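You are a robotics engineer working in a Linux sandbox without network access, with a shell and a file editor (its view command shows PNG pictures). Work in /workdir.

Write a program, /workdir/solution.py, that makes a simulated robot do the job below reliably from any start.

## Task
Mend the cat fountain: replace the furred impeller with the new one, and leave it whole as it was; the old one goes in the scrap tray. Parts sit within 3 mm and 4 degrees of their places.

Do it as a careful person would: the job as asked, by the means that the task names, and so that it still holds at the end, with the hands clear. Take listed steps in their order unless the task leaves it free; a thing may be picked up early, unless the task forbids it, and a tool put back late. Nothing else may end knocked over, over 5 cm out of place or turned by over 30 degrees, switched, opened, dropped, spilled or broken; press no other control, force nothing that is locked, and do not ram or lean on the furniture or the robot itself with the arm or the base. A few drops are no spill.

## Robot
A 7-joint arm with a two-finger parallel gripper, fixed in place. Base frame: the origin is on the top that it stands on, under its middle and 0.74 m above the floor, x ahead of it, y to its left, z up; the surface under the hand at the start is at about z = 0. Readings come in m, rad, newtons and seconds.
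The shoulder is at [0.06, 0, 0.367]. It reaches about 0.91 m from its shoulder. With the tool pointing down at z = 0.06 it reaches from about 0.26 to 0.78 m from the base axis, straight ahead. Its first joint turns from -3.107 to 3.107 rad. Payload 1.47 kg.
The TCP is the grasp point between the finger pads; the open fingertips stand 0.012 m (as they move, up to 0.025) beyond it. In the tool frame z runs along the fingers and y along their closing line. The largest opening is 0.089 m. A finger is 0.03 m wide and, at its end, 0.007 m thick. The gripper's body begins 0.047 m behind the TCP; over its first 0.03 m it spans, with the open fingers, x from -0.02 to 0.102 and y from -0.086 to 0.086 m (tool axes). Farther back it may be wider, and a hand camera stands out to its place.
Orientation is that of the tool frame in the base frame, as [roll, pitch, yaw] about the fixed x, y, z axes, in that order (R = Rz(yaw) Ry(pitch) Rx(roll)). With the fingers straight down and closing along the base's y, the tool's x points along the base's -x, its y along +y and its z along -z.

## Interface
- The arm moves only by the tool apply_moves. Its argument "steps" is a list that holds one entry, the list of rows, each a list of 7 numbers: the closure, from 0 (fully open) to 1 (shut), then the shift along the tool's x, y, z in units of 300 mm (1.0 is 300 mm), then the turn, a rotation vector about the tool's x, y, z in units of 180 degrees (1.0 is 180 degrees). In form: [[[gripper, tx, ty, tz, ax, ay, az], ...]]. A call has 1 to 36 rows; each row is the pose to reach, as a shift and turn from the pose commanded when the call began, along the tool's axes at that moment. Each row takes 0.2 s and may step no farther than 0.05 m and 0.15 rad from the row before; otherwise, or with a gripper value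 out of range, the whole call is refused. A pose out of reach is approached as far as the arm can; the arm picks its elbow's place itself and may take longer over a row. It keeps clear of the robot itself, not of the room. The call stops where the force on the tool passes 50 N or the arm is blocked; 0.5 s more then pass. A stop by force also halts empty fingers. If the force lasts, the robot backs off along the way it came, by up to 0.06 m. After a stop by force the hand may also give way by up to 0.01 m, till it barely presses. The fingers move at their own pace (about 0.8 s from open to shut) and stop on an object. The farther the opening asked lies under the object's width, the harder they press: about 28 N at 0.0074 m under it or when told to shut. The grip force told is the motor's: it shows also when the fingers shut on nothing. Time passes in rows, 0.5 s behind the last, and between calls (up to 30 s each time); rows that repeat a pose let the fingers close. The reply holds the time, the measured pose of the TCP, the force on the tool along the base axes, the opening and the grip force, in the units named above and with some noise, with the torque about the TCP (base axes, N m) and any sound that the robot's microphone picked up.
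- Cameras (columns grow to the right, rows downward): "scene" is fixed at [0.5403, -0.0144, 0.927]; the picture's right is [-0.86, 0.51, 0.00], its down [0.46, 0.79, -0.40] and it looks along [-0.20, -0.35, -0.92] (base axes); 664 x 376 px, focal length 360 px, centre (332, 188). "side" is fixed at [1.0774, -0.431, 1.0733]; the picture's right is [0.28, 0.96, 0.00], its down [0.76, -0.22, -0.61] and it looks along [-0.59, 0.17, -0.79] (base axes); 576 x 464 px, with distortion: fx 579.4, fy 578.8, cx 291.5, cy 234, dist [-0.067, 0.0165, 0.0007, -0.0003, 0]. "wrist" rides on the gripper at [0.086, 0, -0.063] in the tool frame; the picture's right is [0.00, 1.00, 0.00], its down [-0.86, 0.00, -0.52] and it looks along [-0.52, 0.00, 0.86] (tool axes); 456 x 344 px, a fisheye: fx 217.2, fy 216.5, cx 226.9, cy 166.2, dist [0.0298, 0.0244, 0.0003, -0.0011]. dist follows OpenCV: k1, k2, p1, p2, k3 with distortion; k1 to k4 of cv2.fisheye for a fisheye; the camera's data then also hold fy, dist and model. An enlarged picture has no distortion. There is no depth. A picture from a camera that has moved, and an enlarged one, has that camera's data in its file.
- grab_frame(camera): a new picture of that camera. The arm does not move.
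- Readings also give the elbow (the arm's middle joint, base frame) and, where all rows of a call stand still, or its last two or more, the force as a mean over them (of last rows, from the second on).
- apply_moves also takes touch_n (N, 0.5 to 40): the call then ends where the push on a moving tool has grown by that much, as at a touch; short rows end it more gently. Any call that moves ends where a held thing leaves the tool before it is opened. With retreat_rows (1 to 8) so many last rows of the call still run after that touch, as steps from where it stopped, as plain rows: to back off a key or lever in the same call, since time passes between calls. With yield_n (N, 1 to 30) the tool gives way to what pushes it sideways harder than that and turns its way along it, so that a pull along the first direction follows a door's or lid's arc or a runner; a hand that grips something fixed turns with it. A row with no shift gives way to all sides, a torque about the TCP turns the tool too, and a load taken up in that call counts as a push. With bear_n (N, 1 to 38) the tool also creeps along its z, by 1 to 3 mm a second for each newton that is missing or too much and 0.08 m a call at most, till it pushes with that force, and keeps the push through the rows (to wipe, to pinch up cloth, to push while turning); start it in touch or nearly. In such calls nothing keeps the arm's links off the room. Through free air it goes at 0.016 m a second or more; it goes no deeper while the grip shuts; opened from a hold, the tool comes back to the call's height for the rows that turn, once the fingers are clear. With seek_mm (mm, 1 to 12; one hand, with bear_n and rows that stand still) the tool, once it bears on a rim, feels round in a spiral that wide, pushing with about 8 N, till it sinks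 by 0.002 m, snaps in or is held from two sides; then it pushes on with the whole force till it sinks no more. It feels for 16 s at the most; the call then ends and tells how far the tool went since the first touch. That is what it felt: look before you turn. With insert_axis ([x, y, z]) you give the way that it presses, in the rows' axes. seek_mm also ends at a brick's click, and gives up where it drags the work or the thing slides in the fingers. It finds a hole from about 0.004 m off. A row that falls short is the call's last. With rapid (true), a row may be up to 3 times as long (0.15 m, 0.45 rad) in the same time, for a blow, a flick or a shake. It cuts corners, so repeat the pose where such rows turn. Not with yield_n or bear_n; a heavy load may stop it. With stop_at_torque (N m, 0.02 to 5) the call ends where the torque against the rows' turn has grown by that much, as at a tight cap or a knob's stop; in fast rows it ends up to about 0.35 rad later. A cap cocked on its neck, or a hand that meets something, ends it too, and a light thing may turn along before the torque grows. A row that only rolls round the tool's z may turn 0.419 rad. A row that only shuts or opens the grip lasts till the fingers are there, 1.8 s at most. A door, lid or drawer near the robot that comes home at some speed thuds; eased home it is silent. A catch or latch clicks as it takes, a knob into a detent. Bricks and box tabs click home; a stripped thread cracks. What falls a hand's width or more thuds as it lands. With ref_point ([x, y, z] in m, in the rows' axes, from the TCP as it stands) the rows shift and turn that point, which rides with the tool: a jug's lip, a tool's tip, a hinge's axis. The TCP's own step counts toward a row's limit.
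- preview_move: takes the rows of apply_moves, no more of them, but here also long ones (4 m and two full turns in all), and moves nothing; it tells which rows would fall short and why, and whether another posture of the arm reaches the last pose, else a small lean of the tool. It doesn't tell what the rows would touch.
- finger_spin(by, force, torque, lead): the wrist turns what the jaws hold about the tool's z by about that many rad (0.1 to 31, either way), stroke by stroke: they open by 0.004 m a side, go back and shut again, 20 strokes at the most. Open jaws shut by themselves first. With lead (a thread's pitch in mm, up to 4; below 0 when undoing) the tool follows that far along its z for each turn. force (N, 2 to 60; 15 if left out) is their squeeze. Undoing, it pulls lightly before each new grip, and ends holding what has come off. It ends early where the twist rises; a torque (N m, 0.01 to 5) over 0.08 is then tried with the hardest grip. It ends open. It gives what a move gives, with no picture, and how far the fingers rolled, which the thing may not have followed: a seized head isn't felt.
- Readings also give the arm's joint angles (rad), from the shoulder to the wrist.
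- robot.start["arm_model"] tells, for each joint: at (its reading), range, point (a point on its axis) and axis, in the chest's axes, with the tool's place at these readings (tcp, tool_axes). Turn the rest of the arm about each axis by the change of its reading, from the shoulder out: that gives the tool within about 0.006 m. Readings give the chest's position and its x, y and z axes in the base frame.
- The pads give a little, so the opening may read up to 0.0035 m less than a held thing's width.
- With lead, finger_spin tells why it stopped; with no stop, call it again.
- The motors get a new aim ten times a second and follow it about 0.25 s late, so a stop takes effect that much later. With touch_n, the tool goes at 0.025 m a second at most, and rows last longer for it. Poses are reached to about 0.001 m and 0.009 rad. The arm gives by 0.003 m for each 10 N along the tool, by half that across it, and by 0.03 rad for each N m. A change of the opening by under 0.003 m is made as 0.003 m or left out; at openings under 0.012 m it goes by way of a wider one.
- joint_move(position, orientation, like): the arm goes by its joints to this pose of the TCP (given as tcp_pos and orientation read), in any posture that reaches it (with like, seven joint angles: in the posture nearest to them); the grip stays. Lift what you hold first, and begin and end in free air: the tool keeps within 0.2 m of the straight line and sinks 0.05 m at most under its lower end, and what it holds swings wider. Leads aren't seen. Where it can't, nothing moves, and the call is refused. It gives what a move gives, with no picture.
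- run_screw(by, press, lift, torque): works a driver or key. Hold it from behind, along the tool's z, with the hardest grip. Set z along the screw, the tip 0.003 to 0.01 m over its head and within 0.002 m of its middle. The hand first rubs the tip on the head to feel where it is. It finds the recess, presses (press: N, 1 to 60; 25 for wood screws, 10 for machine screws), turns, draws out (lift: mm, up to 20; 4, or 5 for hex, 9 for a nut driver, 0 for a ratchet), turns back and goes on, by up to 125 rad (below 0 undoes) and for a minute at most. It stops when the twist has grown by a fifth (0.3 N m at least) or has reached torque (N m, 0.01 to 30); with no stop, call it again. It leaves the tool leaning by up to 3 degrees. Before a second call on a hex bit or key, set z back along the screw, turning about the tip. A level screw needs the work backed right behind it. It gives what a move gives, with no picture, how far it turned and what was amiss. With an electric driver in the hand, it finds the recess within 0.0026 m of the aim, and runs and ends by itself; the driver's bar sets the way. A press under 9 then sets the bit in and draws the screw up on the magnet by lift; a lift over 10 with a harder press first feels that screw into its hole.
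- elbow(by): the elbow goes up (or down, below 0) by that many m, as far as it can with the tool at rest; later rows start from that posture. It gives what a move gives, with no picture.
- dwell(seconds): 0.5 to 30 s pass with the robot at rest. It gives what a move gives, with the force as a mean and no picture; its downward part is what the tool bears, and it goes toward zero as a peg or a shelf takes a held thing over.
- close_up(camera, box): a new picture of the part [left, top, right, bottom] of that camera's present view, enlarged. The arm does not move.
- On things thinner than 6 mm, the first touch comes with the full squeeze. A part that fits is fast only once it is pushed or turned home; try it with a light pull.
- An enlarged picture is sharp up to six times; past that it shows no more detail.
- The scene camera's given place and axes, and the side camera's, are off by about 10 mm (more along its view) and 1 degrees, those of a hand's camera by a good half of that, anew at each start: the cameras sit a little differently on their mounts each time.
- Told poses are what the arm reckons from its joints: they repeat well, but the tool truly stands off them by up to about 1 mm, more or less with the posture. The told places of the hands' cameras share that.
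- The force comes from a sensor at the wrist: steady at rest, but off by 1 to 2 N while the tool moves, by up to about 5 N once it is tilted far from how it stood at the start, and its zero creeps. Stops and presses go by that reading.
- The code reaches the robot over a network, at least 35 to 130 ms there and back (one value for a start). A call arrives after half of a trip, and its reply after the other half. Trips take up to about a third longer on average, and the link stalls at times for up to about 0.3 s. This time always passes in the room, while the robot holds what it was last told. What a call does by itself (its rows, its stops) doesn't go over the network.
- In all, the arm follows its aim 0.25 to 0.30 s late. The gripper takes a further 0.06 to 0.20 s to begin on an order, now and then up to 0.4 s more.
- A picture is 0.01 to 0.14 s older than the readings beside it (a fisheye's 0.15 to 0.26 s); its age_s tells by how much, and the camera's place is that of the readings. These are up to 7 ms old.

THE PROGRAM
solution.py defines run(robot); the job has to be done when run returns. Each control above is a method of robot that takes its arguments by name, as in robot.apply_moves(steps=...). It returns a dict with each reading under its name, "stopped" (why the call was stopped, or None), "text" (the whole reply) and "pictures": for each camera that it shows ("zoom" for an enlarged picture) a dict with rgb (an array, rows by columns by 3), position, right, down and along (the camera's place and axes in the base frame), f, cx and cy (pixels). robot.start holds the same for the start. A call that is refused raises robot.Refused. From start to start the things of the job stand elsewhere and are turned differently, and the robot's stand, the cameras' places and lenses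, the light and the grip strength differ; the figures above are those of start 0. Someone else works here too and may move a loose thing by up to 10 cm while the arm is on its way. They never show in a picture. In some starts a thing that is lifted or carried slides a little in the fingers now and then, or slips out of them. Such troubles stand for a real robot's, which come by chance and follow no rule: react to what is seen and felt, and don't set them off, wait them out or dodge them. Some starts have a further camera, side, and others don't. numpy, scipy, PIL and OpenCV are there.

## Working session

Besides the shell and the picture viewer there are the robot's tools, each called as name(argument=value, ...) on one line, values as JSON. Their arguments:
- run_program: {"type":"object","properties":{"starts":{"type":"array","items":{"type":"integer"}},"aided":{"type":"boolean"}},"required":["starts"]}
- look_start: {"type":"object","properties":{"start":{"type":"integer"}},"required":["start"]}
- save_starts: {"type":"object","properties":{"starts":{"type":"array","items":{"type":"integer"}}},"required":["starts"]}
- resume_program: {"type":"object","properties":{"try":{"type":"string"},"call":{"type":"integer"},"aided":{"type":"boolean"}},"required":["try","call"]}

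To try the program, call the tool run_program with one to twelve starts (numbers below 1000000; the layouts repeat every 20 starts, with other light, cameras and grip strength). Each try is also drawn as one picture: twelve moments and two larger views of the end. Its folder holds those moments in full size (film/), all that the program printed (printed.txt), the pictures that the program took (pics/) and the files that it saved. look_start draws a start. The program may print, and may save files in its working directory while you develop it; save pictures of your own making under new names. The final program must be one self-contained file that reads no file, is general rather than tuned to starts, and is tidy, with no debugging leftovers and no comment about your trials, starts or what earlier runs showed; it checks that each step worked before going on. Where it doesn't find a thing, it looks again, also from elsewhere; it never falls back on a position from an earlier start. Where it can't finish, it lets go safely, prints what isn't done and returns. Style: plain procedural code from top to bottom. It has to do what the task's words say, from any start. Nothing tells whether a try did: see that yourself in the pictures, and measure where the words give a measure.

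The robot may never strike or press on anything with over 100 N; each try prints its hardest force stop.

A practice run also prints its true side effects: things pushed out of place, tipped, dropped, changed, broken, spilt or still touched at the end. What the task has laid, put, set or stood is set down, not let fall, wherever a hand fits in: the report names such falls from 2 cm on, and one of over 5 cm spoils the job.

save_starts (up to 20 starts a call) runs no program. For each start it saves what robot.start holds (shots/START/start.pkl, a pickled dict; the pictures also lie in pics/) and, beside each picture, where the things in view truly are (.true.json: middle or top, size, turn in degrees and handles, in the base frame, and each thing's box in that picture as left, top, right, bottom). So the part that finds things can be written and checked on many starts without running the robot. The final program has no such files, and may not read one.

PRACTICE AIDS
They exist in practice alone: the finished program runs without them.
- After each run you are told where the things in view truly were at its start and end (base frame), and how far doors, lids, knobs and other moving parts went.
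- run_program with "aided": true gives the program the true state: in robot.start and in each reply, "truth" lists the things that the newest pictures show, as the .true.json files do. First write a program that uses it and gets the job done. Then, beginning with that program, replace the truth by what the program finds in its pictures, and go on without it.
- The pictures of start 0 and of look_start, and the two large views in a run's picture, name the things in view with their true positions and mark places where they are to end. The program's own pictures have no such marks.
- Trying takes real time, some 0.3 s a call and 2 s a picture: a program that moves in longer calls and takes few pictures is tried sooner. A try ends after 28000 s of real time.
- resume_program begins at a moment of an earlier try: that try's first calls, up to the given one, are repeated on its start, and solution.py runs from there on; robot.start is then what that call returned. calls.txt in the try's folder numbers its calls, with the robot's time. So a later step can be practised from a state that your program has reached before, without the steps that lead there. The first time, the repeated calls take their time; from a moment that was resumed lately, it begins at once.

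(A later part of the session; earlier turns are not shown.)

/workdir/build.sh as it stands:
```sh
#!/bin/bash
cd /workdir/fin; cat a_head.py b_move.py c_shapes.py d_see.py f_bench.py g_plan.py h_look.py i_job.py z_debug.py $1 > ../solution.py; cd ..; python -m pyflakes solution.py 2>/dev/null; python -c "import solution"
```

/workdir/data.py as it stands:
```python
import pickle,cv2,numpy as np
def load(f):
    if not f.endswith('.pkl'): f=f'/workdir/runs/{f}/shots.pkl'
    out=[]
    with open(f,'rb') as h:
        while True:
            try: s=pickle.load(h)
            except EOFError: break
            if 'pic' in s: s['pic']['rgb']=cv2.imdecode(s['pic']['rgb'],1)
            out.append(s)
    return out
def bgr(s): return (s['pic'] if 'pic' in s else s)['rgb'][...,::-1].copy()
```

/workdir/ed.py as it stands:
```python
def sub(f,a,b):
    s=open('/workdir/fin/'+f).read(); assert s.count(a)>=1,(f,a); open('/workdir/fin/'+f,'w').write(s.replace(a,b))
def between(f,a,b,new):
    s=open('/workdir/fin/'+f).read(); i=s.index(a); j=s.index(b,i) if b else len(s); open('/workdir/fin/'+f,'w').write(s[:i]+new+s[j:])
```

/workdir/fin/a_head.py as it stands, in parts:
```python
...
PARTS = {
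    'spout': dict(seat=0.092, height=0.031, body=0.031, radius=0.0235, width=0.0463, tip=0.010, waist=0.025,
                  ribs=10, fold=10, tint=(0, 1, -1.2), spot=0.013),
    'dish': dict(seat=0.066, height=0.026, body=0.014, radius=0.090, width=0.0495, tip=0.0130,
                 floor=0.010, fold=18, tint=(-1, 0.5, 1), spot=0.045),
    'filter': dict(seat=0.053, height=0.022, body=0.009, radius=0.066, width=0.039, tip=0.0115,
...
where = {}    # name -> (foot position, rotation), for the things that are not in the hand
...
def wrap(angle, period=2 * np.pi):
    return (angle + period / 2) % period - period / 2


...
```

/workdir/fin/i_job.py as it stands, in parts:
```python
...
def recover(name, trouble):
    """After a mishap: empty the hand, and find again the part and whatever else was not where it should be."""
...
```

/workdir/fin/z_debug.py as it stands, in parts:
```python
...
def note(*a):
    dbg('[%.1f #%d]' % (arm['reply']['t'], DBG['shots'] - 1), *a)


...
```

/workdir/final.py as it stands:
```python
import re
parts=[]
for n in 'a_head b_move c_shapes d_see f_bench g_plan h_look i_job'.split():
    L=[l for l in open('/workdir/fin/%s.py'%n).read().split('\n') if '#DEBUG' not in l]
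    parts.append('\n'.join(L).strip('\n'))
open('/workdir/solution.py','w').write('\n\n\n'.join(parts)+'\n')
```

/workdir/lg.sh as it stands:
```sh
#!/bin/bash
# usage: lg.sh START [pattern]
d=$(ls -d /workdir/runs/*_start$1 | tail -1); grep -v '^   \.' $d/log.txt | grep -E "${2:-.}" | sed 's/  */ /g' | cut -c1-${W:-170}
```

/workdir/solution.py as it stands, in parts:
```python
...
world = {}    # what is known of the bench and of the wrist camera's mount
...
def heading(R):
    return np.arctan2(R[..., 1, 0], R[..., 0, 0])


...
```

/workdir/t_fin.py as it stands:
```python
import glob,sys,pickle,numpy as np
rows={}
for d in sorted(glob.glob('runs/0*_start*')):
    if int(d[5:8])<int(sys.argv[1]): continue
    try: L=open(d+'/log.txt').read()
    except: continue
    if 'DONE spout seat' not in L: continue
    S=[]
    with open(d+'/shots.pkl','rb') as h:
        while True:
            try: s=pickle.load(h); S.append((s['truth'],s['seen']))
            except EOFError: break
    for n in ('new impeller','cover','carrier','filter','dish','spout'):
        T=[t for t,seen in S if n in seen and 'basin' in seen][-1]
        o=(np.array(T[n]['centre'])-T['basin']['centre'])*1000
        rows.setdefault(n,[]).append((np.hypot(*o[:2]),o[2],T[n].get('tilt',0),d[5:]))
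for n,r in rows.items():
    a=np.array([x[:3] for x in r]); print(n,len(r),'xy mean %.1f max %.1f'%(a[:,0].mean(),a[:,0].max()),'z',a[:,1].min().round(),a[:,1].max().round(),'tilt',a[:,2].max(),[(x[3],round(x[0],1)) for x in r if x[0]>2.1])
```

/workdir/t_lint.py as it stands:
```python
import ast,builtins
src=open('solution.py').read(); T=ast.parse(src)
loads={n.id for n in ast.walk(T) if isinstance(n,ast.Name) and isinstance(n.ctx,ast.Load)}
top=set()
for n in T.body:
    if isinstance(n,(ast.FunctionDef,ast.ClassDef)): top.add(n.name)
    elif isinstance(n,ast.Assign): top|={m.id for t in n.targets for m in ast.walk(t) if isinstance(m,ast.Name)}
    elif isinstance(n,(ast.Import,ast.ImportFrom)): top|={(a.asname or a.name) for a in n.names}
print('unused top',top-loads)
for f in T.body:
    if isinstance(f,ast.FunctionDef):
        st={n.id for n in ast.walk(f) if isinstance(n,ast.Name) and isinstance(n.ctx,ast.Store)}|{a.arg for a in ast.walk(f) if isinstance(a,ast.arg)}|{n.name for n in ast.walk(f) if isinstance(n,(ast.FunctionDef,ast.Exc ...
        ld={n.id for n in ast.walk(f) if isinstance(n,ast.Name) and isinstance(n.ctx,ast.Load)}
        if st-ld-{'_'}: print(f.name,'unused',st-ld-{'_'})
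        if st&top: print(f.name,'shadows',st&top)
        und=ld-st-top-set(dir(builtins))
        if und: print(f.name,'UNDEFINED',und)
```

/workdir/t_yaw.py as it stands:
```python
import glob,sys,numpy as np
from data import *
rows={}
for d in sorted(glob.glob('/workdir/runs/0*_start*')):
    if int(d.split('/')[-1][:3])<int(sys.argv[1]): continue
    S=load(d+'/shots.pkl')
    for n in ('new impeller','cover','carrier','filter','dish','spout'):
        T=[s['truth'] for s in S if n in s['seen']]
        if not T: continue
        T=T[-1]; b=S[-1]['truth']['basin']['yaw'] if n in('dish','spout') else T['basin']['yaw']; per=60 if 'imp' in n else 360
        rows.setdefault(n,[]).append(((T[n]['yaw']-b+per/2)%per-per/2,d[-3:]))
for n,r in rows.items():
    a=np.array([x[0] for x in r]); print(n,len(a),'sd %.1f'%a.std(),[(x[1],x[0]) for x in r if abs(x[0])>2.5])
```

```bash
cd /workdir; grep -A22 "robot's body" runs/035_start318/log.txt | cut -c1-200; ./lg.sh 318 'plan old'; grep -c "robot's body" runs/0[23]*/log.txt | grep -v ':0'
```

```text
   . 276.8 [0.0893, -0.1828, 0.0585] F [-0.3, 0.2, 0.0] w 0.022 27.8 q [-1.6, 0.1, 0.1, 3.0, -0.9, 0.2, -0.1]  out of reach, approached as far as the arm can: row 1 (row 1: the arm would meet the robo
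[276.8 #39] SET old impeller tray 0.0120
   . 278.6 [0.0892, -0.1818, 0.0768] F [-0.21, 0.1, -0.2] w 0.022 27.7 q [-1.6, -0.1, 0.2, 3.1, -0.6, 0.3, -0.3] 
[278.6 #40] in hand old impeller sup 0.89 slid [-0.  -0.2  0.5] [-12.6  -0.8 -60.2] ERR [-0.2 1.8 0.4] yaw 0 tilt 1/1
[278.6 #40] confirm tray sup 0.68 moved [-1.5 -1.3  0.2] ERR [-2.2 3.8 0.2] yaw 0 tilt 1/0
   . 281.9 [0.0821, -0.186, 0.0767] F [-0.33, 0.19, -0.02] w 0.022 27.5 q [-1.5, -0.1, 0.1, 3.1, 0.1, 0.3, 0.0] 
   . 283.6 [0.0818, -0.1864, 0.0517] F [-0.3, 0.2, -0.1] w 0.022 27.2 q [-1.6, 0.1, 0.1, 3.0, 0.1, 0.2, 0.1] 
   . 285.6 [0.0819, -0.1863, 0.0468] F [0.0, -0.1, 0.7] w 0.022 27.7 q [-1.6, 0.2, 0.1, 3.0, 0.0, 0.2, 0.1] stopped in row 7: the force on the tool changed by as much a
[285.6 #40] SET old impeller tray -0.0003
   . 286.6 [0.0819, -0.1862, 0.0467] F [-0.07, 0.02, -0.02] w 0.0375 0.1 q [-1.6, 0.2, 0.1, 3.0, 0.0, 0.2, 0.1] 
   . 287.5 [0.0825, -0.1916, 0.0762] F [-0.4, -0.2, 0.1] w 0.0375 0.1 q [-1.6, -0.0, 0.2, 3.0, 0.1, 0.3, 0.0] 
   . 288.7 [0.0824, -0.1917, 0.076] F [-0.1, 0.01, 0.02] w 0.0375 0.0 q [-1.6, -0.0, 0.2, 3.0, 0.1, 0.3, 0.0] 
[288.7 #41] confirm old impeller sup 0.57 moved [-0.1 -0.1 -0. ] ERR [0.7 0.4 -0.5] yaw 0 tilt 0/0
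[288.7 #41] DONE old impeller tray ERR [0.7 0.4 -0.5] yaw 0 tilt 0/0
[288.7 #41] plan new impeller seat cost 3.33 lean 0.20 [ 0.423 -0.292  0.014] tilt 0.0
[288.7 #41] travel level 0.232 short 0.000
   . 291.1 [0.0816, -0.1926, 0.2325] F [-0.1, 0.1, -0.2] w 0.0375 0.1 q [-1.6, -0.8, 0.1, 2.9, 0.1, 1.2, 0.0] 
   . 293.8 [0.2473, -0.2673, 0.2323] F [-0.2, 0.1, -0.3] w 0.0415 0.0 q [-1.3, -0.2, 0.4, 2.5, 0.1, 1.0, 0.0] 
   . 302.0 [0.2484, -0.2678, 0.0719] F [-0.09, 0.14, -0.06] w 0.0415 0.1 q [-1.4, 0.3, 0.4, 2.6, -0.2, 0.5, 0.2] 
[302.0 #42] confirm new impeller sup 0.95 moved [0.1 0.5 0. ] ERR [0.3 0.7 -0.5] yaw 0 tilt 0/0
   . 303.0 [0.2482, -0.2667, 0.0729] F [-0.2, 0.1, 0.1] w 0.0415 0.0 q [-1.4, 0.3, 0.4, 2.6, -0.2, 0.5, 0.2] 
   . 304.8 [0.2454, -0.2611, 0.0447] F [0.0, 0.2, 0.0] w 0.0415 0.0 q [-1.3, 0.4, 0.3, 2.6, -0.2, 0.4, 0.3] 
   . 306.1 [0.2456, -0.2604, 0.0429] F [-0.19, 0.01, 0.07] w 0.0415 0.1 q [-1.3, 0.4, 0.3, 2.6, -0.2, 0.4, 0.3] 
[237.3 #35] plan old impeller tray cost 6.27 lean 0.20 [ 0.083 -0.181 0.004] tilt 0.0
[241.8 #36] plan old impeller tray cost 6.25 lean 0.20 [ 0.083 -0.181 0.004] tilt 0.0
runs/021_start201/log.txt:5
runs/021_start208/log.txt:1
runs/023_start220/log.txt:9
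runs/026_start131/log.txt:2
runs/035_start318/log.txt:1
```

```bash
cd /workdir; python final.py; python t_lint.py; awk 'length>120' solution.py; grep -n "DEBUG\|note(\|truth\|print(" solution.py; python -c "import solution"; md5sum solution.py
```

```text
unused top {'run'}
1579:        print(f'Stopped: {reason}. Not done:', ', '.join(f'{name} to the {goal}' for name, goal in steps))
ea1b035d4770552c84bfe982a3c7e247  solution.py
```

run_program(starts=[412,413,414,415,416,417,418,419,420,421,422,423], aided=false)

```text
start 412: the program ran to its end; ended at 466 s after 328 calls; force stops 0; side effects: none; picture: runs/036_start412/film.png
truly, at the start (base frame, m): fountain basin middle [0.325, -0.539, 0.036], turned 166.0 degrees; new impeller middle [0.49, -0.592, 0.014], turned -176.0 degrees; drinking dish middle [0.325, -0.539, 0.079], turned 166.0 degrees; flower spout middle [0.325, -0.539, 0.108], turned 166.0 degrees; scrap tray inside top [0.085, -0.325, 0.004], turned -45.0 degrees; jade cutting middle [0.269, -0.255, 0.094], turned -27.0 degrees; scrap tray middle [0.085, -0.325, 0.011], turned 135.0 degrees; cat fountain leaflet middle [0.05, -0.695, 0.133], turned 130.0 degrees
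truly, at the end (base frame, m): fountain basin middle [0.324, -0.54, 0.036], turned 166.0 degrees; new impeller middle [0.324, -0.539, 0.028], turned -135.0 degrees; drinking dish middle [0.325, -0.54, 0.079], turned 165.0 degrees; flower spout middle [0.325, -0.54, 0.108], turned 165.0 degrees; furred impeller middle [0.086, -0.325, 0.018], turned 105.0 degrees; scrap tray inside top [0.085, -0.325, 0.004], turned -45.0 degrees; jade cutting middle [0.269, -0.255, 0.094], turned -27.0 degrees

start 413: the program ran to its end; ended at 479 s after 324 calls; force stops 0; side effects: none; picture: runs/036_start413/film.png
truly, at the start (base frame, m): fountain basin middle [0.582, -0.282, 0.036], turned -171.0 degrees; new impeller middle [0.545, -0.465, 0.014], turned -35.0 degrees; drinking dish middle [0.582, -0.282, 0.079], turned -171.0 degrees; flower spout middle [0.582, -0.282, 0.108], turned -171.0 degrees; scrap tray inside top [0.262, -0.148, 0.004], turned -45.0 degrees; jade cutting middle [0.445, -0.078, 0.094], turned -27.0 degrees
truly, at the end (base frame, m): fountain basin middle [0.583, -0.284, 0.036], turned -171.0 degrees; new impeller middle [0.583, -0.283, 0.028], turned 69.0 degrees; drinking dish middle [0.583, -0.284, 0.079], turned -171.0 degrees; flower spout middle [0.583, -0.284, 0.108], turned -172.0 degrees; furred impeller middle [0.26, -0.149, 0.018], turned -75.0 degrees; scrap tray inside top [0.262, -0.148, 0.004], turned -45.0 degrees; jade cutting middle [0.445, -0.078, 0.094], turned -27.0 degrees

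start 414: the program ran to its end; ended at 531 s after 325 calls; force stops 0; side effects: none; picture: runs/036_start414/film.png
truly, at the start (base frame, m): fountain basin middle [0.343, 0.352, 0.036], turned 111.0 degrees; new impeller middle [0.156, 0.472, 0.014], turned -159.0 degrees; drinking dish middle [0.343, 0.352, 0.079], turned 111.0 degrees; flower spout middle [0.343, 0.352, 0.108], turned 111.0 degrees; scrap tray inside top [0.18, 0.66, 0.004], turned -90.0 degrees; cat fountain leaflet middle [-0.003, 0.442, 0.133], turned 93.0 degrees
truly, at the end (base frame, m): fountain basin middle [0.345, 0.35, 0.036], turned 111.0 degrees; new impeller middle [0.345, 0.35, 0.028], turned -130.0 degrees; drinking dish middle [0.345, 0.351, 0.079], turned 111.0 degrees; flower spout middle [0.345, 0.351, 0.108], turned 111.0 degrees; furred impeller middle [0.179, 0.66, 0.018], turned 59.0 degrees; scrap tray inside top [0.18, 0.66, 0.004], turned -90.0 degrees; jade cutting middle [0.36, 0.58, 0.094], turned -73.0 degrees

start 415: the program ran to its end; ended at 474 s after 319 calls; force stops 0; side effects: none; picture: runs/036_start415/film.png
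truly, at the start (base frame, m): fountain basin middle [0.527, -0.262, 0.036], turned 122.0 degrees; new impeller middle [0.362, -0.289, 0.014], turned 109.0 degrees; drinking dish middle [0.527, -0.262, 0.079], turned 122.0 degrees; flower spout middle [0.527, -0.262, 0.108], turned 122.0 degrees; scrap tray inside top [0.191, -0.148, 0.004], turned -45.0 degrees; cat fountain leaflet middle [0.323, -0.509, 0.133], turned 121.0 degrees; jade cutting middle [0.375, -0.078, 0.094], turned -27.0 degrees; scrap tray middle [0.191, -0.148, 0.011], turned 135.0 degrees
truly, at the end (base frame, m): fountain basin middle [0.527, -0.263, 0.036], turned 122.0 degrees; new impeller middle [0.527, -0.263, 0.028], turned 63.0 degrees; drinking dish middle [0.526, -0.262, 0.079], turned 122.0 degrees; flower spout middle [0.527, -0.263, 0.108], turned 122.0 degrees; furred impeller middle [0.189, -0.147, 0.018], turned 135.0 degrees; scrap tray inside top [0.191, -0.148, 0.004], turned -45.0 degrees; jade cutting middle [0.375, -0.078, 0.094], turned -27.0 degrees

start 416: the program ran to its end; ended at 450 s after 315 calls; force stops 0; side effects: none; picture: runs/036_start416/film.png
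truly, at the start (base frame, m): fountain basin middle [0.417, -0.438, 0.036], turned 136.0 degrees; new impeller middle [0.436, -0.596, 0.014], turned 157.0 degrees; drinking dish middle [0.417, -0.438, 0.079], turned 136.0 degrees; flower spout middle [0.417, -0.438, 0.108], turned 136.0 degrees; scrap tray inside top [0.085, -0.325, 0.004], turned -45.0 degrees; cedar ring middle [-0.085, -0.438, 0.008], turned -136.0 degrees; scrap tray middle [0.085, -0.325, 0.011], turned 135.0 degrees
truly, at the end (base frame, m): fountain basin middle [0.417, -0.438, 0.036], turned 136.0 degrees; new impeller middle [0.417, -0.439, 0.028], turned -164.0 degrees; drinking dish middle [0.417, -0.439, 0.079], turned 136.0 degrees; flower spout middle [0.417, -0.438, 0.108], turned 137.0 degrees; furred impeller middle [0.086, -0.325, 0.018], turned 45.0 degrees; scrap tray inside top [0.085, -0.325, 0.004], turned -45.0 degrees; jade cutting middle [0.269, -0.255, 0.094], turned -27.0 degrees

start 417: the program ran to its end; ended at 557 s after 344 calls; force stops 0; side effects: none; picture: runs/036_start417/film.png
truly, at the start (base frame, m): fountain basin middle [0.22, -0.593, 0.036], turned 116.0 degrees; new impeller middle [0.103, -0.774, 0.014], turned -84.0 degrees; drinking dish middle [0.22, -0.593, 0.079], turned 116.0 degrees; flower spout middle [0.22, -0.593, 0.108], turned 116.0 degrees; scrap tray inside top [0.13, -0.29, 0.004], turned -90.0 degrees; cat fountain leaflet middle [-0.083, -0.625, 0.133], turned 86.0 degrees; cedar ring middle [-0.07, -0.25, 0.008], turned 179.0 degrees
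truly, at the end (base frame, m): fountain basin middle [0.218, -0.593, 0.036], turned 116.0 degrees; new impeller middle [0.218, -0.593, 0.028], turned -6.0 degrees; drinking dish middle [0.218, -0.593, 0.079], turned 116.0 degrees; flower spout middle [0.218, -0.593, 0.108], turned 116.0 degrees; furred impeller middle [0.128, -0.289, 0.018], turned 178.0 degrees; scrap tray inside top [0.13, -0.29, 0.004], turned -90.0 degrees; jade cutting middle [0.31, -0.37, 0.094], turned -72.0 degrees; cat fountain leaflet middle [-0.083, -0.625, 0.133], turned 86.0 degrees

start 418: the program ran to its end; ended at 459 s after 308 calls; force stops 0; side effects: none; picture: runs/036_start418/film.png
truly, at the start (base frame, m): fountain basin middle [0.423, -0.294, 0.036], turned 136.0 degrees; new impeller middle [0.243, -0.257, 0.014], turned -158.0 degrees; drinking dish middle [0.423, -0.294, 0.079], turned 136.0 degrees; flower spout middle [0.423, -0.294, 0.108], turned 136.0 degrees; scrap tray inside top [0.085, -0.184, 0.004], turned -45.0 degrees; jade cutting middle [0.269, -0.114, 0.094], turned -27.0 degrees; cat fountain leaflet middle [0.236, -0.495, 0.133], turned 126.0 degrees
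truly, at the end (base frame, m): fountain basin middle [0.423, -0.294, 0.036], turned 136.0 degrees; new impeller middle [0.423, -0.295, 0.028], turned -164.0 degrees; drinking dish middle [0.423, -0.295, 0.079], turned 136.0 degrees; flower spout middle [0.423, -0.295, 0.108], turned 136.0 degrees; furred impeller middle [0.085, -0.183, 0.018], turned 77.0 degrees; scrap tray inside top [0.085, -0.184, 0.004], turned -45.0 degrees; cat fountain leaflet middle [0.236, -0.495, 0.133], turned 126.0 degrees; jade cutting middle [0.269, -0.114, 0.094], turned -27.0 degrees

start 419: the program ran to its end; ended at 497 s after 316 calls; force stops 0; side effects: none; picture: runs/036_start419/film.png
truly, at the start (base frame, m): fountain basin middle [0.448, 0.097, 0.036], turned -1.0 degrees; new impeller middle [0.227, -0.084, 0.014], turned -108.0 degrees; drinking dish middle [0.448, 0.097, 0.079], turned -1.0 degrees; flower spout middle [0.448, 0.097, 0.108], turned -1.0 degrees; scrap tray inside top [0.76, 0.12, 0.004], turned 180.0 degrees; jade cutting middle [0.68, -0.06, 0.094], turned -163.0 degrees
truly, at the end (base frame, m): fountain basin middle [0.448, 0.097, 0.036], turned -1.0 degrees; new impeller middle [0.449, 0.097, 0.028], turned -65.0 degrees; drinking dish middle [0.449, 0.097, 0.079], turned -1.0 degrees; flower spout middle [0.449, 0.097, 0.108], turned -1.0 degrees; furred impeller middle [0.76, 0.119, 0.018], turned 91.0 degrees; scrap tray inside top [0.76, 0.12, 0.004], turned 180.0 degrees; cat fountain leaflet middle [0.48, 0.398, 0.133], turned 7.0 degrees

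start 420: the program ran to its end; ended at 473 s after 326 calls; force stops 0; side effects: none; picture: runs/036_start420/film.png
truly, at the start (base frame, m): fountain basin middle [0.496, -0.318, 0.036], turned 74.0 degrees; new impeller middle [0.636, -0.213, 0.014], turned 44.0 degrees; drinking dish middle [0.496, -0.318, 0.079], turned 74.0 degrees; flower spout middle [0.496, -0.318, 0.108], turned 74.0 degrees; scrap tray inside top [0.226, -0.113, 0.004], turned -45.0 degrees; cat fountain leaflet middle [0.297, -0.47, 0.133], turned 132.0 degrees; jade cutting middle [0.41, -0.043, 0.094], turned -27.0 degrees; scrap tray middle [0.226, -0.113, 0.011], turned 135.0 degrees; cedar ring middle [0.057, -0.226, 0.008], turned -136.0 degrees
truly, at the end (base frame, m): fountain basin middle [0.498, -0.318, 0.036], turned 73.0 degrees; new impeller middle [0.498, -0.318, 0.028], turned 74.0 degrees; drinking dish middle [0.498, -0.318, 0.079], turned 74.0 degrees; flower spout middle [0.498, -0.317, 0.108], turned 73.0 degrees; furred impeller middle [0.241, -0.128, 0.018], turned 75.0 degrees; scrap tray inside top [0.226, -0.113, 0.004], turned -45.0 degrees; cat fountain leaflet middle [0.297, -0.47, 0.133], turned 132.0 degrees

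start 421: the program ran to its end; ended at 526 s after 345 calls; force stops 0; side effects: none; picture: runs/036_start421/film.png
truly, at the start (base frame, m): fountain basin middle [0.462, -0.353, 0.036], turned 130.0 degrees; new impeller middle [0.581, -0.535, 0.014], turned 120.0 degrees; drinking dish middle [0.462, -0.353, 0.079], turned 130.0 degrees; flower spout middle [0.462, -0.353, 0.108], turned 130.0 degrees; scrap tray inside top [0.191, -0.219, 0.004], turned -45.0 degrees; jade cutting middle [0.375, -0.149, 0.094], turned -27.0 degrees
truly, at the end (base frame, m): fountain basin middle [0.46, -0.352, 0.036], turned 130.0 degrees; new impeller middle [0.46, -0.352, 0.028], turned -170.0 degrees; drinking dish middle [0.46, -0.352, 0.079], turned 130.0 degrees; flower spout middle [0.46, -0.352, 0.108], turned 131.0 degrees; furred impeller middle [0.192, -0.218, 0.018], turned 45.0 degrees; scrap tray inside top [0.191, -0.219, 0.004], turned -45.0 degrees; jade cutting middle [0.375, -0.149, 0.094], turned -27.0 degrees

start 422: the program ran to its end; ended at 458 s after 321 calls; force stops 0; side effects: none; picture: runs/036_start422/film.png
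truly, at the start (base frame, m): fountain basin middle [0.173, -0.491, 0.036], turned 59.0 degrees; new impeller middle [0.204, -0.655, 0.014], turned -109.0 degrees; drinking dish middle [0.173, -0.491, 0.079], turned 59.0 degrees; flower spout middle [0.173, -0.491, 0.108], turned 59.0 degrees; scrap tray inside top [0.08, -0.19, 0.004], turned -90.0 degrees; jade cutting middle [0.26, -0.27, 0.094], turned -73.0 degrees; scrap tray middle [0.08, -0.19, 0.011], turned 90.0 degrees
truly, at the end (base frame, m): fountain basin middle [0.172, -0.492, 0.036], turned 59.0 degrees; drinking dish middle [0.173, -0.492, 0.079], turned 59.0 degrees; flower spout middle [0.172, -0.493, 0.108], turned 60.0 degrees; furred impeller middle [0.08, -0.185, 0.018], turned 30.0 degrees; scrap tray inside top [0.08, -0.19, 0.004], turned -90.0 degrees; jade cutting middle [0.26, -0.27, 0.094], turned -73.0 degrees; cat fountain leaflet middle [-0.121, -0.576, 0.133], turned 96.0 degrees

start 423: the program ran to its end; ended at 473 s after 328 calls; force stops 0; side effects: none; picture: runs/036_start423/film.png
truly, at the start (base frame, m): fountain basin middle [0.485, -0.378, 0.036], turned -172.0 degrees; new impeller middle [0.58, -0.578, 0.014], turned -168.0 degrees; drinking dish middle [0.485, -0.378, 0.079], turned -172.0 degrees; flower spout middle [0.485, -0.378, 0.108], turned -172.0 degrees; scrap tray inside top [0.191, -0.148, 0.004], turned -45.0 degrees; jade cutting middle [0.375, -0.078, 0.094], turned -27.0 degrees; scrap tray middle [0.191, -0.148, 0.011], turned 135.0 degrees
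truly, at the end (base frame, m): fountain basin middle [0.484, -0.379, 0.036], turned -172.0 degrees; new impeller middle [0.484, -0.379, 0.028], turned -117.0 degrees; drinking dish middle [0.484, -0.378, 0.079], turned -172.0 degrees; flower spout middle [0.484, -0.378, 0.108], turned -172.0 degrees; furred impeller middle [0.191, -0.149, 0.018], turned -167.0 degrees; scrap tray inside top [0.191, -0.148, 0.004], turned -45.0 degrees; cat fountain leaflet middle [0.206, -0.455, 0.133], turned 137.0 degrees
```

```bash
cd /workdir; cp solution.py solution_v2.py.txt; cat > t_iy.py <<'E'
import sys,glob,pickle,numpy as np
from solution import *
def shots(d):
    L=[]
    with open(d+'/shots.pkl','rb') as f:
        while True:
            try: L.append(pickle.load(f))
            except EOFError: break
    return L
w=lambda a:(a+30)%60-30
rows=[]
for d in sorted(sum([glob.glob('runs/%s_*'%r) for r in sys.argv[1:]],[])):
    S=shots(d); W=pickle.load(open(d+'/world.pkl','rb'))
    if 'cover' not in [s['held'] for s in S[40:]]: continue
    b0=S[0]['truth']['basin']['yaw']
    aim=w(np.degrees(W['yaw']['old impeller'])-b0)
    last=S[-1]; held=[s for s in S if s['held']=='new impeller'][-1]
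    true=w(last['truth']['new impeller']['yaw']-last['truth']['basin']['yaw'])
    k=[i for i,s in enumerate(S) if s is held][0]
    s2=S[k+2]; seen=w(np.degrees(heading(s2['where']['new impeller'][1]))-s2['truth']['new impeller']['yaw'])
    after=w(S[k+1]['truth']['new impeller']['yaw']-b0)
    inhand=w(held['truth']['new impeller']['yaw']-b0)
    fil=w(np.degrees(W['yaw']['filter'])-b0)
    rows.append((aim,inhand,after,true,seen,fil))
    if abs(true)>=3: print(d,'aim %.1f inhand %.0f after %.0f final %.0f seen-err %.1f'%rows[-1][:5])
print(np.mean(rows,0).round(1),np.std(rows,0).round(1),len(rows))
E
python t_iy.py 028 029 030 034 035
```

```text
runs/028_start179 aim -0.2 inhand -1 after -2 final -3 seen-err -0.5
runs/029_start157 aim 0.1 inhand -8 after 5 final 7 seen-err 0.4
runs/029_start165 aim 0.6 inhand 0 after -9 final -9 seen-err 0.3
runs/030_start156 aim 0.4 inhand 0 after -2 final -3 seen-err 0.3
runs/030_start175 aim -0.2 inhand 0 after -5 final -5 seen-err 0.6
runs/034_start307 aim -0.3 inhand 1 after 3 final 3 seen-err -1.1
runs/035_start318 aim -0.7 inhand -1 after -4 final -4 seen-err 0.3
runs/035_start323 aim -0.6 inhand -1 after -5 final -4 seen-err 0.6
[-0.1 -0.8 -0.5 -0.5  0.   0.1] [0.5 2.6 2.  2.1 1.4 0.3] 57
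```

```bash
cd /workdir; python - <<'E'
from ed import *
between('i_job.py','def askew(name):','def recover(','''def askew(name):
    """Whether the pattern of a seated part is turned otherwise than the fountain had it at first."""
    fold = PARTS[name]['fold']
    return name in seated and fold and abs(wrap(heading(where[name][1]) - world['yaw'][name], 2 * np.pi / fold)) > 0.05


''')
E
cat > fin/zz_reseat.py <<'E'


_askew = askew


def askew(name):
    if name in seated and PARTS[name]['fold']:
        note('ASKEW', name, bool(_askew(name)), np.degrees(wrap(heading(where[name][1]) - world['yaw'][name], 2 * np.pi / PARTS[name]['fold'])).round(1))
    return _askew(name) or (name == 'new impeller' and name in seated)
E
./build.sh zz_reseat.py
```

```text
(no output)
```

run_program(starts=[324,325,326,327,328,329,330,331,337,334], aided=true)

```text
start 324: the program ran to its end; ended at 547 s after 332 calls; force stops 0; side effects: none; picture: runs/037_start324/film.png
truly, at the start (base frame, m): fountain basin middle [0.428, 0.099, 0.036], turned 13.0 degrees; new impeller middle [0.307, -0.094, 0.014], turned -26.0 degrees; drinking dish middle [0.428, 0.099, 0.079], turned 13.0 degrees; flower spout middle [0.428, 0.099, 0.108], turned 13.0 degrees; scrap tray inside top [0.76, 0.12, 0.004], turned 180.0 degrees; jade cutting middle [0.68, -0.06, 0.094], turned -163.0 degrees; cat fountain leaflet middle [0.448, 0.36, 0.133], turned -9.0 degrees; scrap tray middle [0.76, 0.12, 0.011], turned 0.0 degrees
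truly, at the end (base frame, m): fountain basin middle [0.429, 0.099, 0.036], turned 13.0 degrees; new impeller middle [0.43, 0.099, 0.028], turned 14.0 degrees; drinking dish middle [0.429, 0.098, 0.079], turned 13.0 degrees; flower spout middle [0.429, 0.099, 0.108], turned 13.0 degrees; furred impeller middle [0.761, 0.119, 0.018], turned 91.0 degrees; scrap tray inside top [0.76, 0.12, 0.004], turned 180.0 degrees; cat fountain leaflet middle [0.448, 0.36, 0.133], turned -9.0 degrees
t 547 {'PUSH': 2, 'search': 2}

start 325: the program ran to its end; ended at 512 s after 340 calls; force stops 0; side effects: none; picture: runs/037_start325/film.png
truly, at the start (base frame, m): fountain basin middle [0.175, -0.526, 0.036], turned 40.0 degrees; new impeller middle [0.258, -0.734, 0.014], turned 120.0 degrees; drinking dish middle [0.175, -0.526, 0.079], turned 40.0 degrees; flower spout middle [0.175, -0.526, 0.108], turned 40.0 degrees; scrap tray inside top [0.08, -0.19, 0.004], turned -90.0 degrees; jade cutting middle [0.26, -0.27, 0.094], turned -73.0 degrees; scrap tray middle [0.08, -0.19, 0.011], turned 90.0 degrees
truly, at the end (base frame, m): fountain basin middle [0.175, -0.525, 0.036], turned 41.0 degrees; new impeller middle [0.175, -0.525, 0.028], turned 161.0 degrees; drinking dish middle [0.175, -0.525, 0.079], turned 40.0 degrees; flower spout middle [0.175, -0.526, 0.108], turned 40.0 degrees; furred impeller middle [0.078, -0.188, 0.018], turned 29.0 degrees; scrap tray inside top [0.08, -0.19, 0.004], turned -90.0 degrees; jade cutting middle [0.26, -0.27, 0.094], turned -73.0 degrees
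t 512 {'PUSH': 3, 'PECK': 1, 'search': 2}

start 326: the program ran to its end; ended at 527 s after 342 calls; force stops 0; side effects: none; picture: runs/037_start326/film.png
truly, at the start (base frame, m): fountain basin middle [0.443, -0.317, 0.036], turned 147.0 degrees; new impeller middle [0.613, -0.142, 0.014], turned 110.0 degrees; drinking dish middle [0.443, -0.317, 0.079], turned 147.0 degrees; flower spout middle [0.443, -0.317, 0.108], turned 147.0 degrees; scrap tray inside top [0.191, -0.078, 0.004], turned -45.0 degrees; cat fountain leaflet middle [0.267, -0.481, 0.133], turned 133.0 degrees
truly, at the end (base frame, m): fountain basin middle [0.443, -0.317, 0.036], turned 148.0 degrees; new impeller middle [0.444, -0.317, 0.028], turned 148.0 degrees; drinking dish middle [0.444, -0.317, 0.079], turned 148.0 degrees; flower spout middle [0.444, -0.317, 0.108], turned 146.0 degrees; furred impeller middle [0.198, -0.085, 0.018], turned 136.0 degrees; scrap tray inside top [0.191, -0.078, 0.004], turned -45.0 degrees; cat fountain leaflet middle [0.267, -0.481, 0.133], turned 133.0 degrees
t 527 {'PUSH': 4, 'search': 2}

start 327: the program ran to its end; ended at 575 s after 365 calls; force stops 0; side effects: none; picture: runs/037_start327/film.png
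truly, at the start (base frame, m): fountain basin middle [0.363, 0.381, 0.036], turned -146.0 degrees; new impeller middle [0.414, 0.701, 0.014], turned -163.0 degrees; drinking dish middle [0.363, 0.381, 0.079], turned -146.0 degrees; flower spout middle [0.363, 0.381, 0.108], turned -146.0 degrees; scrap tray inside top [0.184, 0.156, 0.004], turned 45.0 degrees; cat fountain leaflet middle [0.541, 0.111, 0.133], turned -133.0 degrees; cedar ring middle [0.297, -0.014, 0.008], turned -46.0 degrees; scrap tray middle [0.184, 0.156, 0.011], turned -135.0 degrees
truly, at the end (base frame, m): fountain basin middle [0.363, 0.379, 0.036], turned -146.0 degrees; new impeller middle [0.363, 0.379, 0.028], turned -86.0 degrees; drinking dish middle [0.363, 0.38, 0.079], turned -146.0 degrees; flower spout middle [0.363, 0.38, 0.108], turned -147.0 degrees; furred impeller middle [0.199, 0.171, 0.018], turned -136.0 degrees; scrap tray inside top [0.184, 0.156, 0.004], turned 45.0 degrees; jade cutting middle [0.114, 0.339, 0.094], turned 62.0 degrees
t 575 {'AGAIN': 1, 'PUSH': 3, 'left the tool': 1, 'search': 3, 'JOINT MOVE': 1}

start 328: the program ran to its end; ended at 506 s after 331 calls; force stops 0; side effects: none; picture: runs/037_start328/film.png
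truly, at the start (base frame, m): fountain basin middle [0.121, -0.569, 0.036], turned 70.0 degrees; new impeller middle [0.333, -0.626, 0.014], turned -17.0 degrees; drinking dish middle [0.121, -0.569, 0.079], turned 70.0 degrees; flower spout middle [0.121, -0.569, 0.108], turned 70.0 degrees; scrap tray inside top [0.08, -0.19, 0.004], turned -90.0 degrees; jade cutting middle [0.26, -0.27, 0.094], turned -72.0 degrees
truly, at the end (base frame, m): fountain basin middle [0.119, -0.57, 0.036], turned 70.0 degrees; new impeller middle [0.119, -0.569, 0.028], turned -170.0 degrees; drinking dish middle [0.12, -0.571, 0.079], turned 70.0 degrees; flower spout middle [0.119, -0.57, 0.108], turned 71.0 degrees; furred impeller middle [0.08, -0.2, 0.018], turned 89.0 degrees; scrap tray inside top [0.08, -0.19, 0.004], turned -90.0 degrees; cat fountain leaflet middle [-0.141, -0.5, 0.133], turned 80.0 degrees
t 506 {'PUSH': 2, 'search': 2}

start 329: the program ran to its end; ended at 521 s after 355 calls; force stops 0; side effects: none; picture: runs/037_start329/film.png
truly, at the start (base frame, m): fountain basin middle [0.363, -0.611, 0.036], turned 154.0 degrees; new impeller middle [0.377, -0.339, 0.014], turned -35.0 degrees; drinking dish middle [0.363, -0.611, 0.079], turned 154.0 degrees; flower spout middle [0.363, -0.611, 0.108], turned 154.0 degrees; scrap tray inside top [0.085, -0.325, 0.004], turned -45.0 degrees; cat fountain leaflet middle [0.113, -0.711, 0.133], turned 140.0 degrees; scrap tray middle [0.085, -0.325, 0.011], turned 135.0 degrees; cedar ring middle [-0.085, -0.438, 0.008], turned -136.0 degrees; jade cutting middle [0.269, -0.255, 0.094], turned -27.0 degrees
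truly, at the end (base frame, m): fountain basin middle [0.362, -0.613, 0.036], turned 154.0 degrees; new impeller middle [0.362, -0.613, 0.028], turned -147.0 degrees; drinking dish middle [0.362, -0.613, 0.079], turned 154.0 degrees; flower spout middle [0.361, -0.613, 0.108], turned 155.0 degrees; furred impeller middle [0.083, -0.327, 0.018], turned -76.0 degrees; scrap tray inside top [0.085, -0.325, 0.004], turned -45.0 degrees; jade cutting middle [0.269, -0.255, 0.094], turned -27.0 degrees; cat fountain leaflet middle [0.113, -0.711, 0.133], turned 140.0 degrees
t 521 {'PUSH': 6, 'PECK': 3, 'search': 2}

start 330: the program ran to its end; ended at 619 s after 351 calls; force stops 0; side effects: none; picture: runs/037_start330/film.png
truly, at the start (base frame, m): fountain basin middle [0.588, -0.251, 0.036], turned 114.0 degrees; new impeller middle [0.691, -0.357, 0.014], turned -129.0 degrees; drinking dish middle [0.588, -0.251, 0.079], turned 114.0 degrees; flower spout middle [0.588, -0.251, 0.108], turned 114.0 degrees; scrap tray inside top [0.297, -0.113, 0.004], turned -45.0 degrees; jade cutting middle [0.481, -0.043, 0.094], turned -27.0 degrees; scrap tray middle [0.297, -0.113, 0.011], turned 135.0 degrees
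truly, at the end (base frame, m): fountain basin middle [0.59, -0.253, 0.036], turned 114.0 degrees; new impeller middle [0.59, -0.253, 0.028], turned -126.0 degrees; drinking dish middle [0.59, -0.253, 0.079], turned 114.0 degrees; flower spout middle [0.59, -0.253, 0.108], turned 113.0 degrees; furred impeller middle [0.297, -0.114, 0.018], turned 165.0 degrees; scrap tray inside top [0.297, -0.113, 0.004], turned -45.0 degrees; cat fountain leaflet middle [0.438, -0.454, 0.133], turned 131.0 degrees; jade cutting middle [0.481, -0.043, 0.094], turned -27.0 degrees
t 619 {'PUSH': 3, 'PECK': 1, 'search': 2}

start 331: the program ran to its end; ended at 470 s after 329 calls; force stops 0; side effects: none; picture: runs/037_start331/film.png
truly, at the start (base frame, m): fountain basin middle [0.408, -0.346, 0.036], turned 120.0 degrees; new impeller middle [0.651, -0.251, 0.014], turned -162.0 degrees; drinking dish middle [0.408, -0.346, 0.079], turned 120.0 degrees; flower spout middle [0.408, -0.346, 0.108], turned 120.0 degrees; scrap tray inside top [0.191, -0.148, 0.004], turned -45.0 degrees; cat fountain leaflet middle [0.168, -0.481, 0.133], turned 131.0 degrees; cedar ring middle [0.021, -0.262, 0.008], turned -136.0 degrees; scrap tray middle [0.191, -0.148, 0.011], turned 135.0 degrees
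truly, at the end (base frame, m): fountain basin middle [0.408, -0.346, 0.036], turned 120.0 degrees; new impeller middle [0.408, -0.347, 0.028], turned 120.0 degrees; drinking dish middle [0.408, -0.346, 0.079], turned 119.0 degrees; flower spout middle [0.408, -0.347, 0.108], turned 120.0 degrees; furred impeller middle [0.207, -0.164, 0.018], turned 135.0 degrees; scrap tray inside top [0.191, -0.148, 0.004], turned -45.0 degrees; cat fountain leaflet middle [0.168, -0.481, 0.133], turned 131.0 degrees; jade cutting middle [0.375, -0.078, 0.094], turned -27.0 degrees
t 470 {'search': 2}

start 337: the program ran to its end; ended at 615 s after 390 calls; force stops 0; side effects: none; picture: runs/037_start337/film.png
truly, at the start (base frame, m): fountain basin middle [0.22, -0.593, 0.036], turned 116.0 degrees; new impeller middle [0.103, -0.774, 0.014], turned -84.0 degrees; drinking dish middle [0.22, -0.593, 0.079], turned 116.0 degrees; flower spout middle [0.22, -0.593, 0.108], turned 116.0 degrees; scrap tray inside top [0.13, -0.29, 0.004], turned -90.0 degrees; scrap tray middle [0.13, -0.29, 0.011], turned 90.0 degrees; jade cutting middle [0.31, -0.37, 0.094], turned -73.0 degrees; cedar ring middle [-0.07, -0.25, 0.008], turned 179.0 degrees; cat fountain leaflet middle [-0.083, -0.625, 0.133], turned 86.0 degrees
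truly, at the end (base frame, m): fountain basin middle [0.22, -0.593, 0.036], turned 116.0 degrees; new impeller middle [0.22, -0.593, 0.028], turned -4.0 degrees; drinking dish middle [0.221, -0.593, 0.079], turned 116.0 degrees; flower spout middle [0.22, -0.592, 0.108], turned 116.0 degrees; furred impeller middle [0.129, -0.29, 0.018], turned -179.0 degrees; scrap tray inside top [0.13, -0.29, 0.004], turned -90.0 degrees; jade cutting middle [0.31, -0.37, 0.094], turned -73.0 degrees; cat fountain leaflet middle [-0.083, -0.625, 0.133], turned 86.0 degrees
t 615 {'PUSH': 18, 'PECK': 7, 'SEEK': 1, 'search': 2}

start 334: the program ran to its end; ended at 579 s after 346 calls; force stops 0; side effects: none; picture: runs/037_start334/film.png
truly, at the start (base frame, m): fountain basin middle [0.343, 0.352, 0.036], turned 111.0 degrees; new impeller middle [0.156, 0.472, 0.014], turned -159.0 degrees; drinking dish middle [0.343, 0.352, 0.079], turned 111.0 degrees; flower spout middle [0.343, 0.352, 0.108], turned 111.0 degrees; scrap tray inside top [0.18, 0.66, 0.004], turned -90.0 degrees; jade cutting middle [0.36, 0.58, 0.094], turned -73.0 degrees; cat fountain leaflet middle [-0.003, 0.442, 0.133], turned 93.0 degrees
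truly, at the end (base frame, m): fountain basin middle [0.343, 0.352, 0.036], turned 111.0 degrees; new impeller middle [0.343, 0.353, 0.028], turned -130.0 degrees; drinking dish middle [0.344, 0.353, 0.079], turned 111.0 degrees; flower spout middle [0.343, 0.353, 0.108], turned 109.0 degrees; furred impeller middle [0.18, 0.659, 0.018], turned -114.0 degrees; scrap tray inside top [0.18, 0.66, 0.004], turned -90.0 degrees; jade cutting middle [0.36, 0.58, 0.094], turned -73.0 degrees
t 579 {'PUSH': 2, 'search': 2}
```

```bash
cd /workdir; python t_fin.py 037; python t_yaw.py 037; grep -h "ASKEW.*True" runs/037*/log.txt; ./lg.sh 337 | sed -n '/DONE old/,/DONE carrier seat/p' | grep -v travel | cut -c1-150 | head -70; ./lg.sh 337 'PUSH|PECK|SEEK|SET' | tail -8
```

```text
new impeller 10 xy mean 0.5 max 1.0 z -8.0 -8.0 tilt 0.0 []
cover 10 xy mean 0.0 max 0.0 z 28.0 28.0 tilt 0.0 []
carrier 10 xy mean 1.2 max 1.4 z 29.0 29.0 tilt 0.0 []
filter 10 xy mean 1.0 max 2.8 z 28.0 28.0 tilt 0.0 [('037_start334', np.float64(2.8))]
dish 10 xy mean 0.7 max 1.4 z 43.0 43.0 tilt 0.0 []
spout 10 xy mean 0.7 max 1.0 z 72.0 72.0 tilt 0.0 []
new impeller 10 sd 0.5 []
cover 10 sd 1.4 [('327', 4.0)]
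carrier 10 sd 0.4 []
filter 10 sd 0.3 []
dish 10 sd 0.4 []
spout 10 sd 1.0 []
[309.9 #44] ASKEW new impeller True -4.5
[301.1 #40] DONE old impeller tray ERR [-0.8 -0.3 -0.5] yaw -0 tilt 0/0
[301.1 #40] plan new impeller seat cost 2.96 lean 0.30 [ 0.218 -0.592 0.014] tilt 0.0
[310.1 #41] confirm new impeller sup 0.99 moved [ 0.1 -0.5 -0. ] ERR [-0.8 1.5 -0.5] yaw -0 tilt 0/0
[316.6 #42] confirm new impeller sup 0.85 moved [ 0.1 0.3 -0. ] ERR [-0.7 1.8 -0.5] yaw -0 tilt 0/0
[324.0 #43] in hand new impeller sup 0.82 slid [ 0. -0.7 0.8] [-0. -2. 1.3] ERR [-3.1 0.7 -1.1] yaw -2 tilt 2/1
[324.0 #43] confirm pump sup 0.53 moved [-1.4 -1.1 -0. ] ERR [-2.2 -0.5 -0.0] yaw 0 tilt 1/0
[330.8 #43] PUSH from 0.0105 to -0.0012 [-0.2 -0.4] [-0.46 0.2 1.2 ]
[330.8 #43] SET new impeller seat -0.0012
[334.3 #44] confirm new impeller sup 0.98 moved [ 0.6 -0. 0. ] ERR [-1.8 0.3 -0.5] yaw -0 tilt 0/0
[334.3 #44] ASKEW new impeller False 1.7
[334.3 #44] plan new impeller seat cost 0.01 lean 0.00 [ 0.217 -0.594 0.014] tilt 0.0
[339.8 #45] confirm new impeller sup 0.87 moved [ 1. 0.6 -0. ] ERR [-0.7 0.9 -0.5] yaw 0 tilt 0/0
[347.0 #46] confirm new impeller sup 0.60 moved [-0.4 1.4 -0. ] ERR [-1.1 2.3 -0.5] yaw -0 tilt 0/0
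[353.4 #47] in hand new impeller sup 0.86 slid [ 0.1 -0.7 0.7] [-0.5 -1. -0.9] ERR [-1.1 1.1 -0.6] yaw -0 tilt 1/0
[353.4 #47] confirm pump sup 0.84 moved [ 0.2 -1.3 0. ] ERR [-0.8 0.1 0.0] yaw 0 tilt 0/0
[359.9 #47] PUSH from 0.0129 to 0.0129 [ 0.2 -0.9] [-0.73 1.53 5.61]
[364.7 #47] PECK 0.00 [-0.4 1.3]
[366.3 #47] PUSH from 0.0158 to 0.0125 [-0.4 1.6] [-0.88 3.08 5.08]
[368.0 #47] PUSH from 0.0125 to 0.0123 [-0. 1.7] [-0.97 3.57 5.75]
[369.2 #47] SET new impeller seat 0.0120
[372.5 #48] in hand new impeller sup 0.90 slid [-0. 0.2 -0.3] [-0.1 -0.3 -0.2] ERR [-1.0 2.2 -1.0] yaw 0 tilt 0/1
[372.5 #48] confirm pump sup 0.82 moved [-0.1 0.4 0. ] ERR [-1.0 0.5 0.0] yaw 0 tilt 0/0
[381.4 #48] PUSH from 0.0131 to 0.0132 [ 0.2 -1.1] [-0.7 1.42 5.27]
[386.2 #48] PECK 0.00 [-0.3 0.9]
[387.9 #48] PUSH from 0.0151 to 0.0123 [0.2 1.1] [-0.86 3.12 5.21]
[389.5 #48] PUSH from 0.0123 to 0.0120 [0.6 1.3] [-0.87 3.44 5.68]
[394.3 #48] PECK 1.25 [-1.7 0. ]
[396.0 #48] PUSH from 0.0154 to 0.0131 [-0.9 -1.7] [-0.53 1.2 4.45]
[397.6 #48] PUSH from 0.0131 to 0.0131 [-0.9 -1.7] [-0.58 1.63 6.09]
[402.4 #48] PECK -1.25 [1.6 0.4]
[404.1 #48] PUSH from 0.0150 to 0.0127 [1.5 0.8] [-1.13 3.02 5.04]
[405.7 #48] PUSH from 0.0127 to 0.0126 [1.5 0.9] [-1.25 3.55 5.85]
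[410.5 #48] PECK 2.50 [ 0.1 -1.5]
[412.1 #48] PUSH from 0.0157 to 0.0131 [ 0.3 -3.4] [-0.59 1.19 4.32]
[413.8 #48] PUSH from 0.0131 to 0.0131 [ 0.3 -3.5] [-0.67 1.63 6.14]
[418.6 #48] PECK -2.50 [ 1. -0.9]
[420.2 #48] PUSH from 0.0155 to 0.0129 [ 1.2 -2.3] [-0.59 1.19 4.62]
[421.9 #48] PUSH from 0.0129 to 0.0130 [ 1.2 -2.4] [-0.54 1.24 5.75]
[421.9 #48] SEEK from 0.0130
[429.8 #48] SET new impeller seat 0.0005
[433.4 #49] confirm new impeller sup 0.94 moved [-0.2 -1.1 0. ] ERR [-0.8 0.8 -0.5] yaw -0 tilt 0/0
[433.4 #49] DONE new impeller seat ERR [-0.8 0.7 -0.5] yaw -0 tilt 0/0
[433.4 #49] plan cover seat cost 0.02 lean 0.00 [ 0.219 -0.592 0.019] tilt 0.0
[437.8 #50] confirm cover sup 0.77 moved [-0.3 0. -0. ] ERR [-1.5 0.7 -0.5] yaw 0 tilt 0/0
[443.1 #51] confirm cover sup 0.80 moved [ 0.1 0.2 -0. ] ERR [-1.1 0.5 -0.5] yaw 0 tilt 0/0
[450.3 #52] in hand cover sup 0.69 slid [ 0.1 -0.3 0.2] [ 0.6 -0.3 -0. ] ERR [-0.3 0.7 -0.0] yaw 0 tilt 1/0
[450.3 #52] confirm pump sup 0.92 moved [-0. -0.5 -0. ] ERR [-0.8 0.2 -0.0] yaw 0 tilt 0/0
[456.6 #52] SET cover seat 0.0012
[470.0 #53] confirm cover sup 0.76 moved [-0.8 -0.3 0. ] ERR [-1.0 0.1 -0.5] yaw 0 tilt 0/0
[470.0 #53] DONE cover seat ERR [-1.2 -0.1 -0.5] yaw 0 tilt 0/0
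[470.0 #53] plan carrier seat cost 0.16 lean 0.00 [ 0.219 -0.593 0.05 ] tilt 0.0
[474.8 #54] confirm carrier sup 0.98 moved [-0.2 -0.2 -0. ] ERR [-0.7 0.2 -0.0] yaw -0 tilt 0/0
[481.3 #55] confirm carrier sup 0.99 moved [ 0.4 -0. -0. ] ERR [-0.3 0.2 -0.1] yaw -0 tilt 0/0
[487.7 #56] in hand carrier sup 0.98 slid [-0. -0.2 0. ] [ 0. -0.1 -0. ] ERR [0.0 0.3 -0.5] yaw -0 tilt 0/0
[494.4 #56] SET carrier seat 0.0001
[497.9 #57] confirm carrier sup 0.94 moved [-0.5 0.3 0. ] ERR [-0.6 1.0 0.0] yaw -0 tilt 0/0
[497.9 #57] riser sup 0.68 [0.8 0.8 0. ] ERR [-0.9 0.7 -0.5] yaw 0 tilt 0/0
[497.9 #57] ASKEW carrier False -0.1
[497.9 #57] DONE carrier seat ERR [-0.7 0.9 0.0] yaw -0 tilt 0/0
[494.4 #56] SET carrier seat 0.0001
[522.5 #60] SET filter seat -0.0009
[570.7 #64] SET dish seat 0.0004
[596.9 #68] PUSH from 0.0135 to 0.0134 [ 0.2 -0.2] [-0.77 3.46 5.26]
[601.7 #68] PECK 0.00 [-0.6 1.4]
[603.4 #68] PUSH from 0.0164 to 0.0022 [-0.5 1.1] [ 0.19 -0.05 -0.2 ]
[605.0 #68] PUSH from 0.0022 to -0.0001 [-0.6 0.3] [-0.39 1.49 4.54]
[607.5 #68] SET spout seat -0.0001
```

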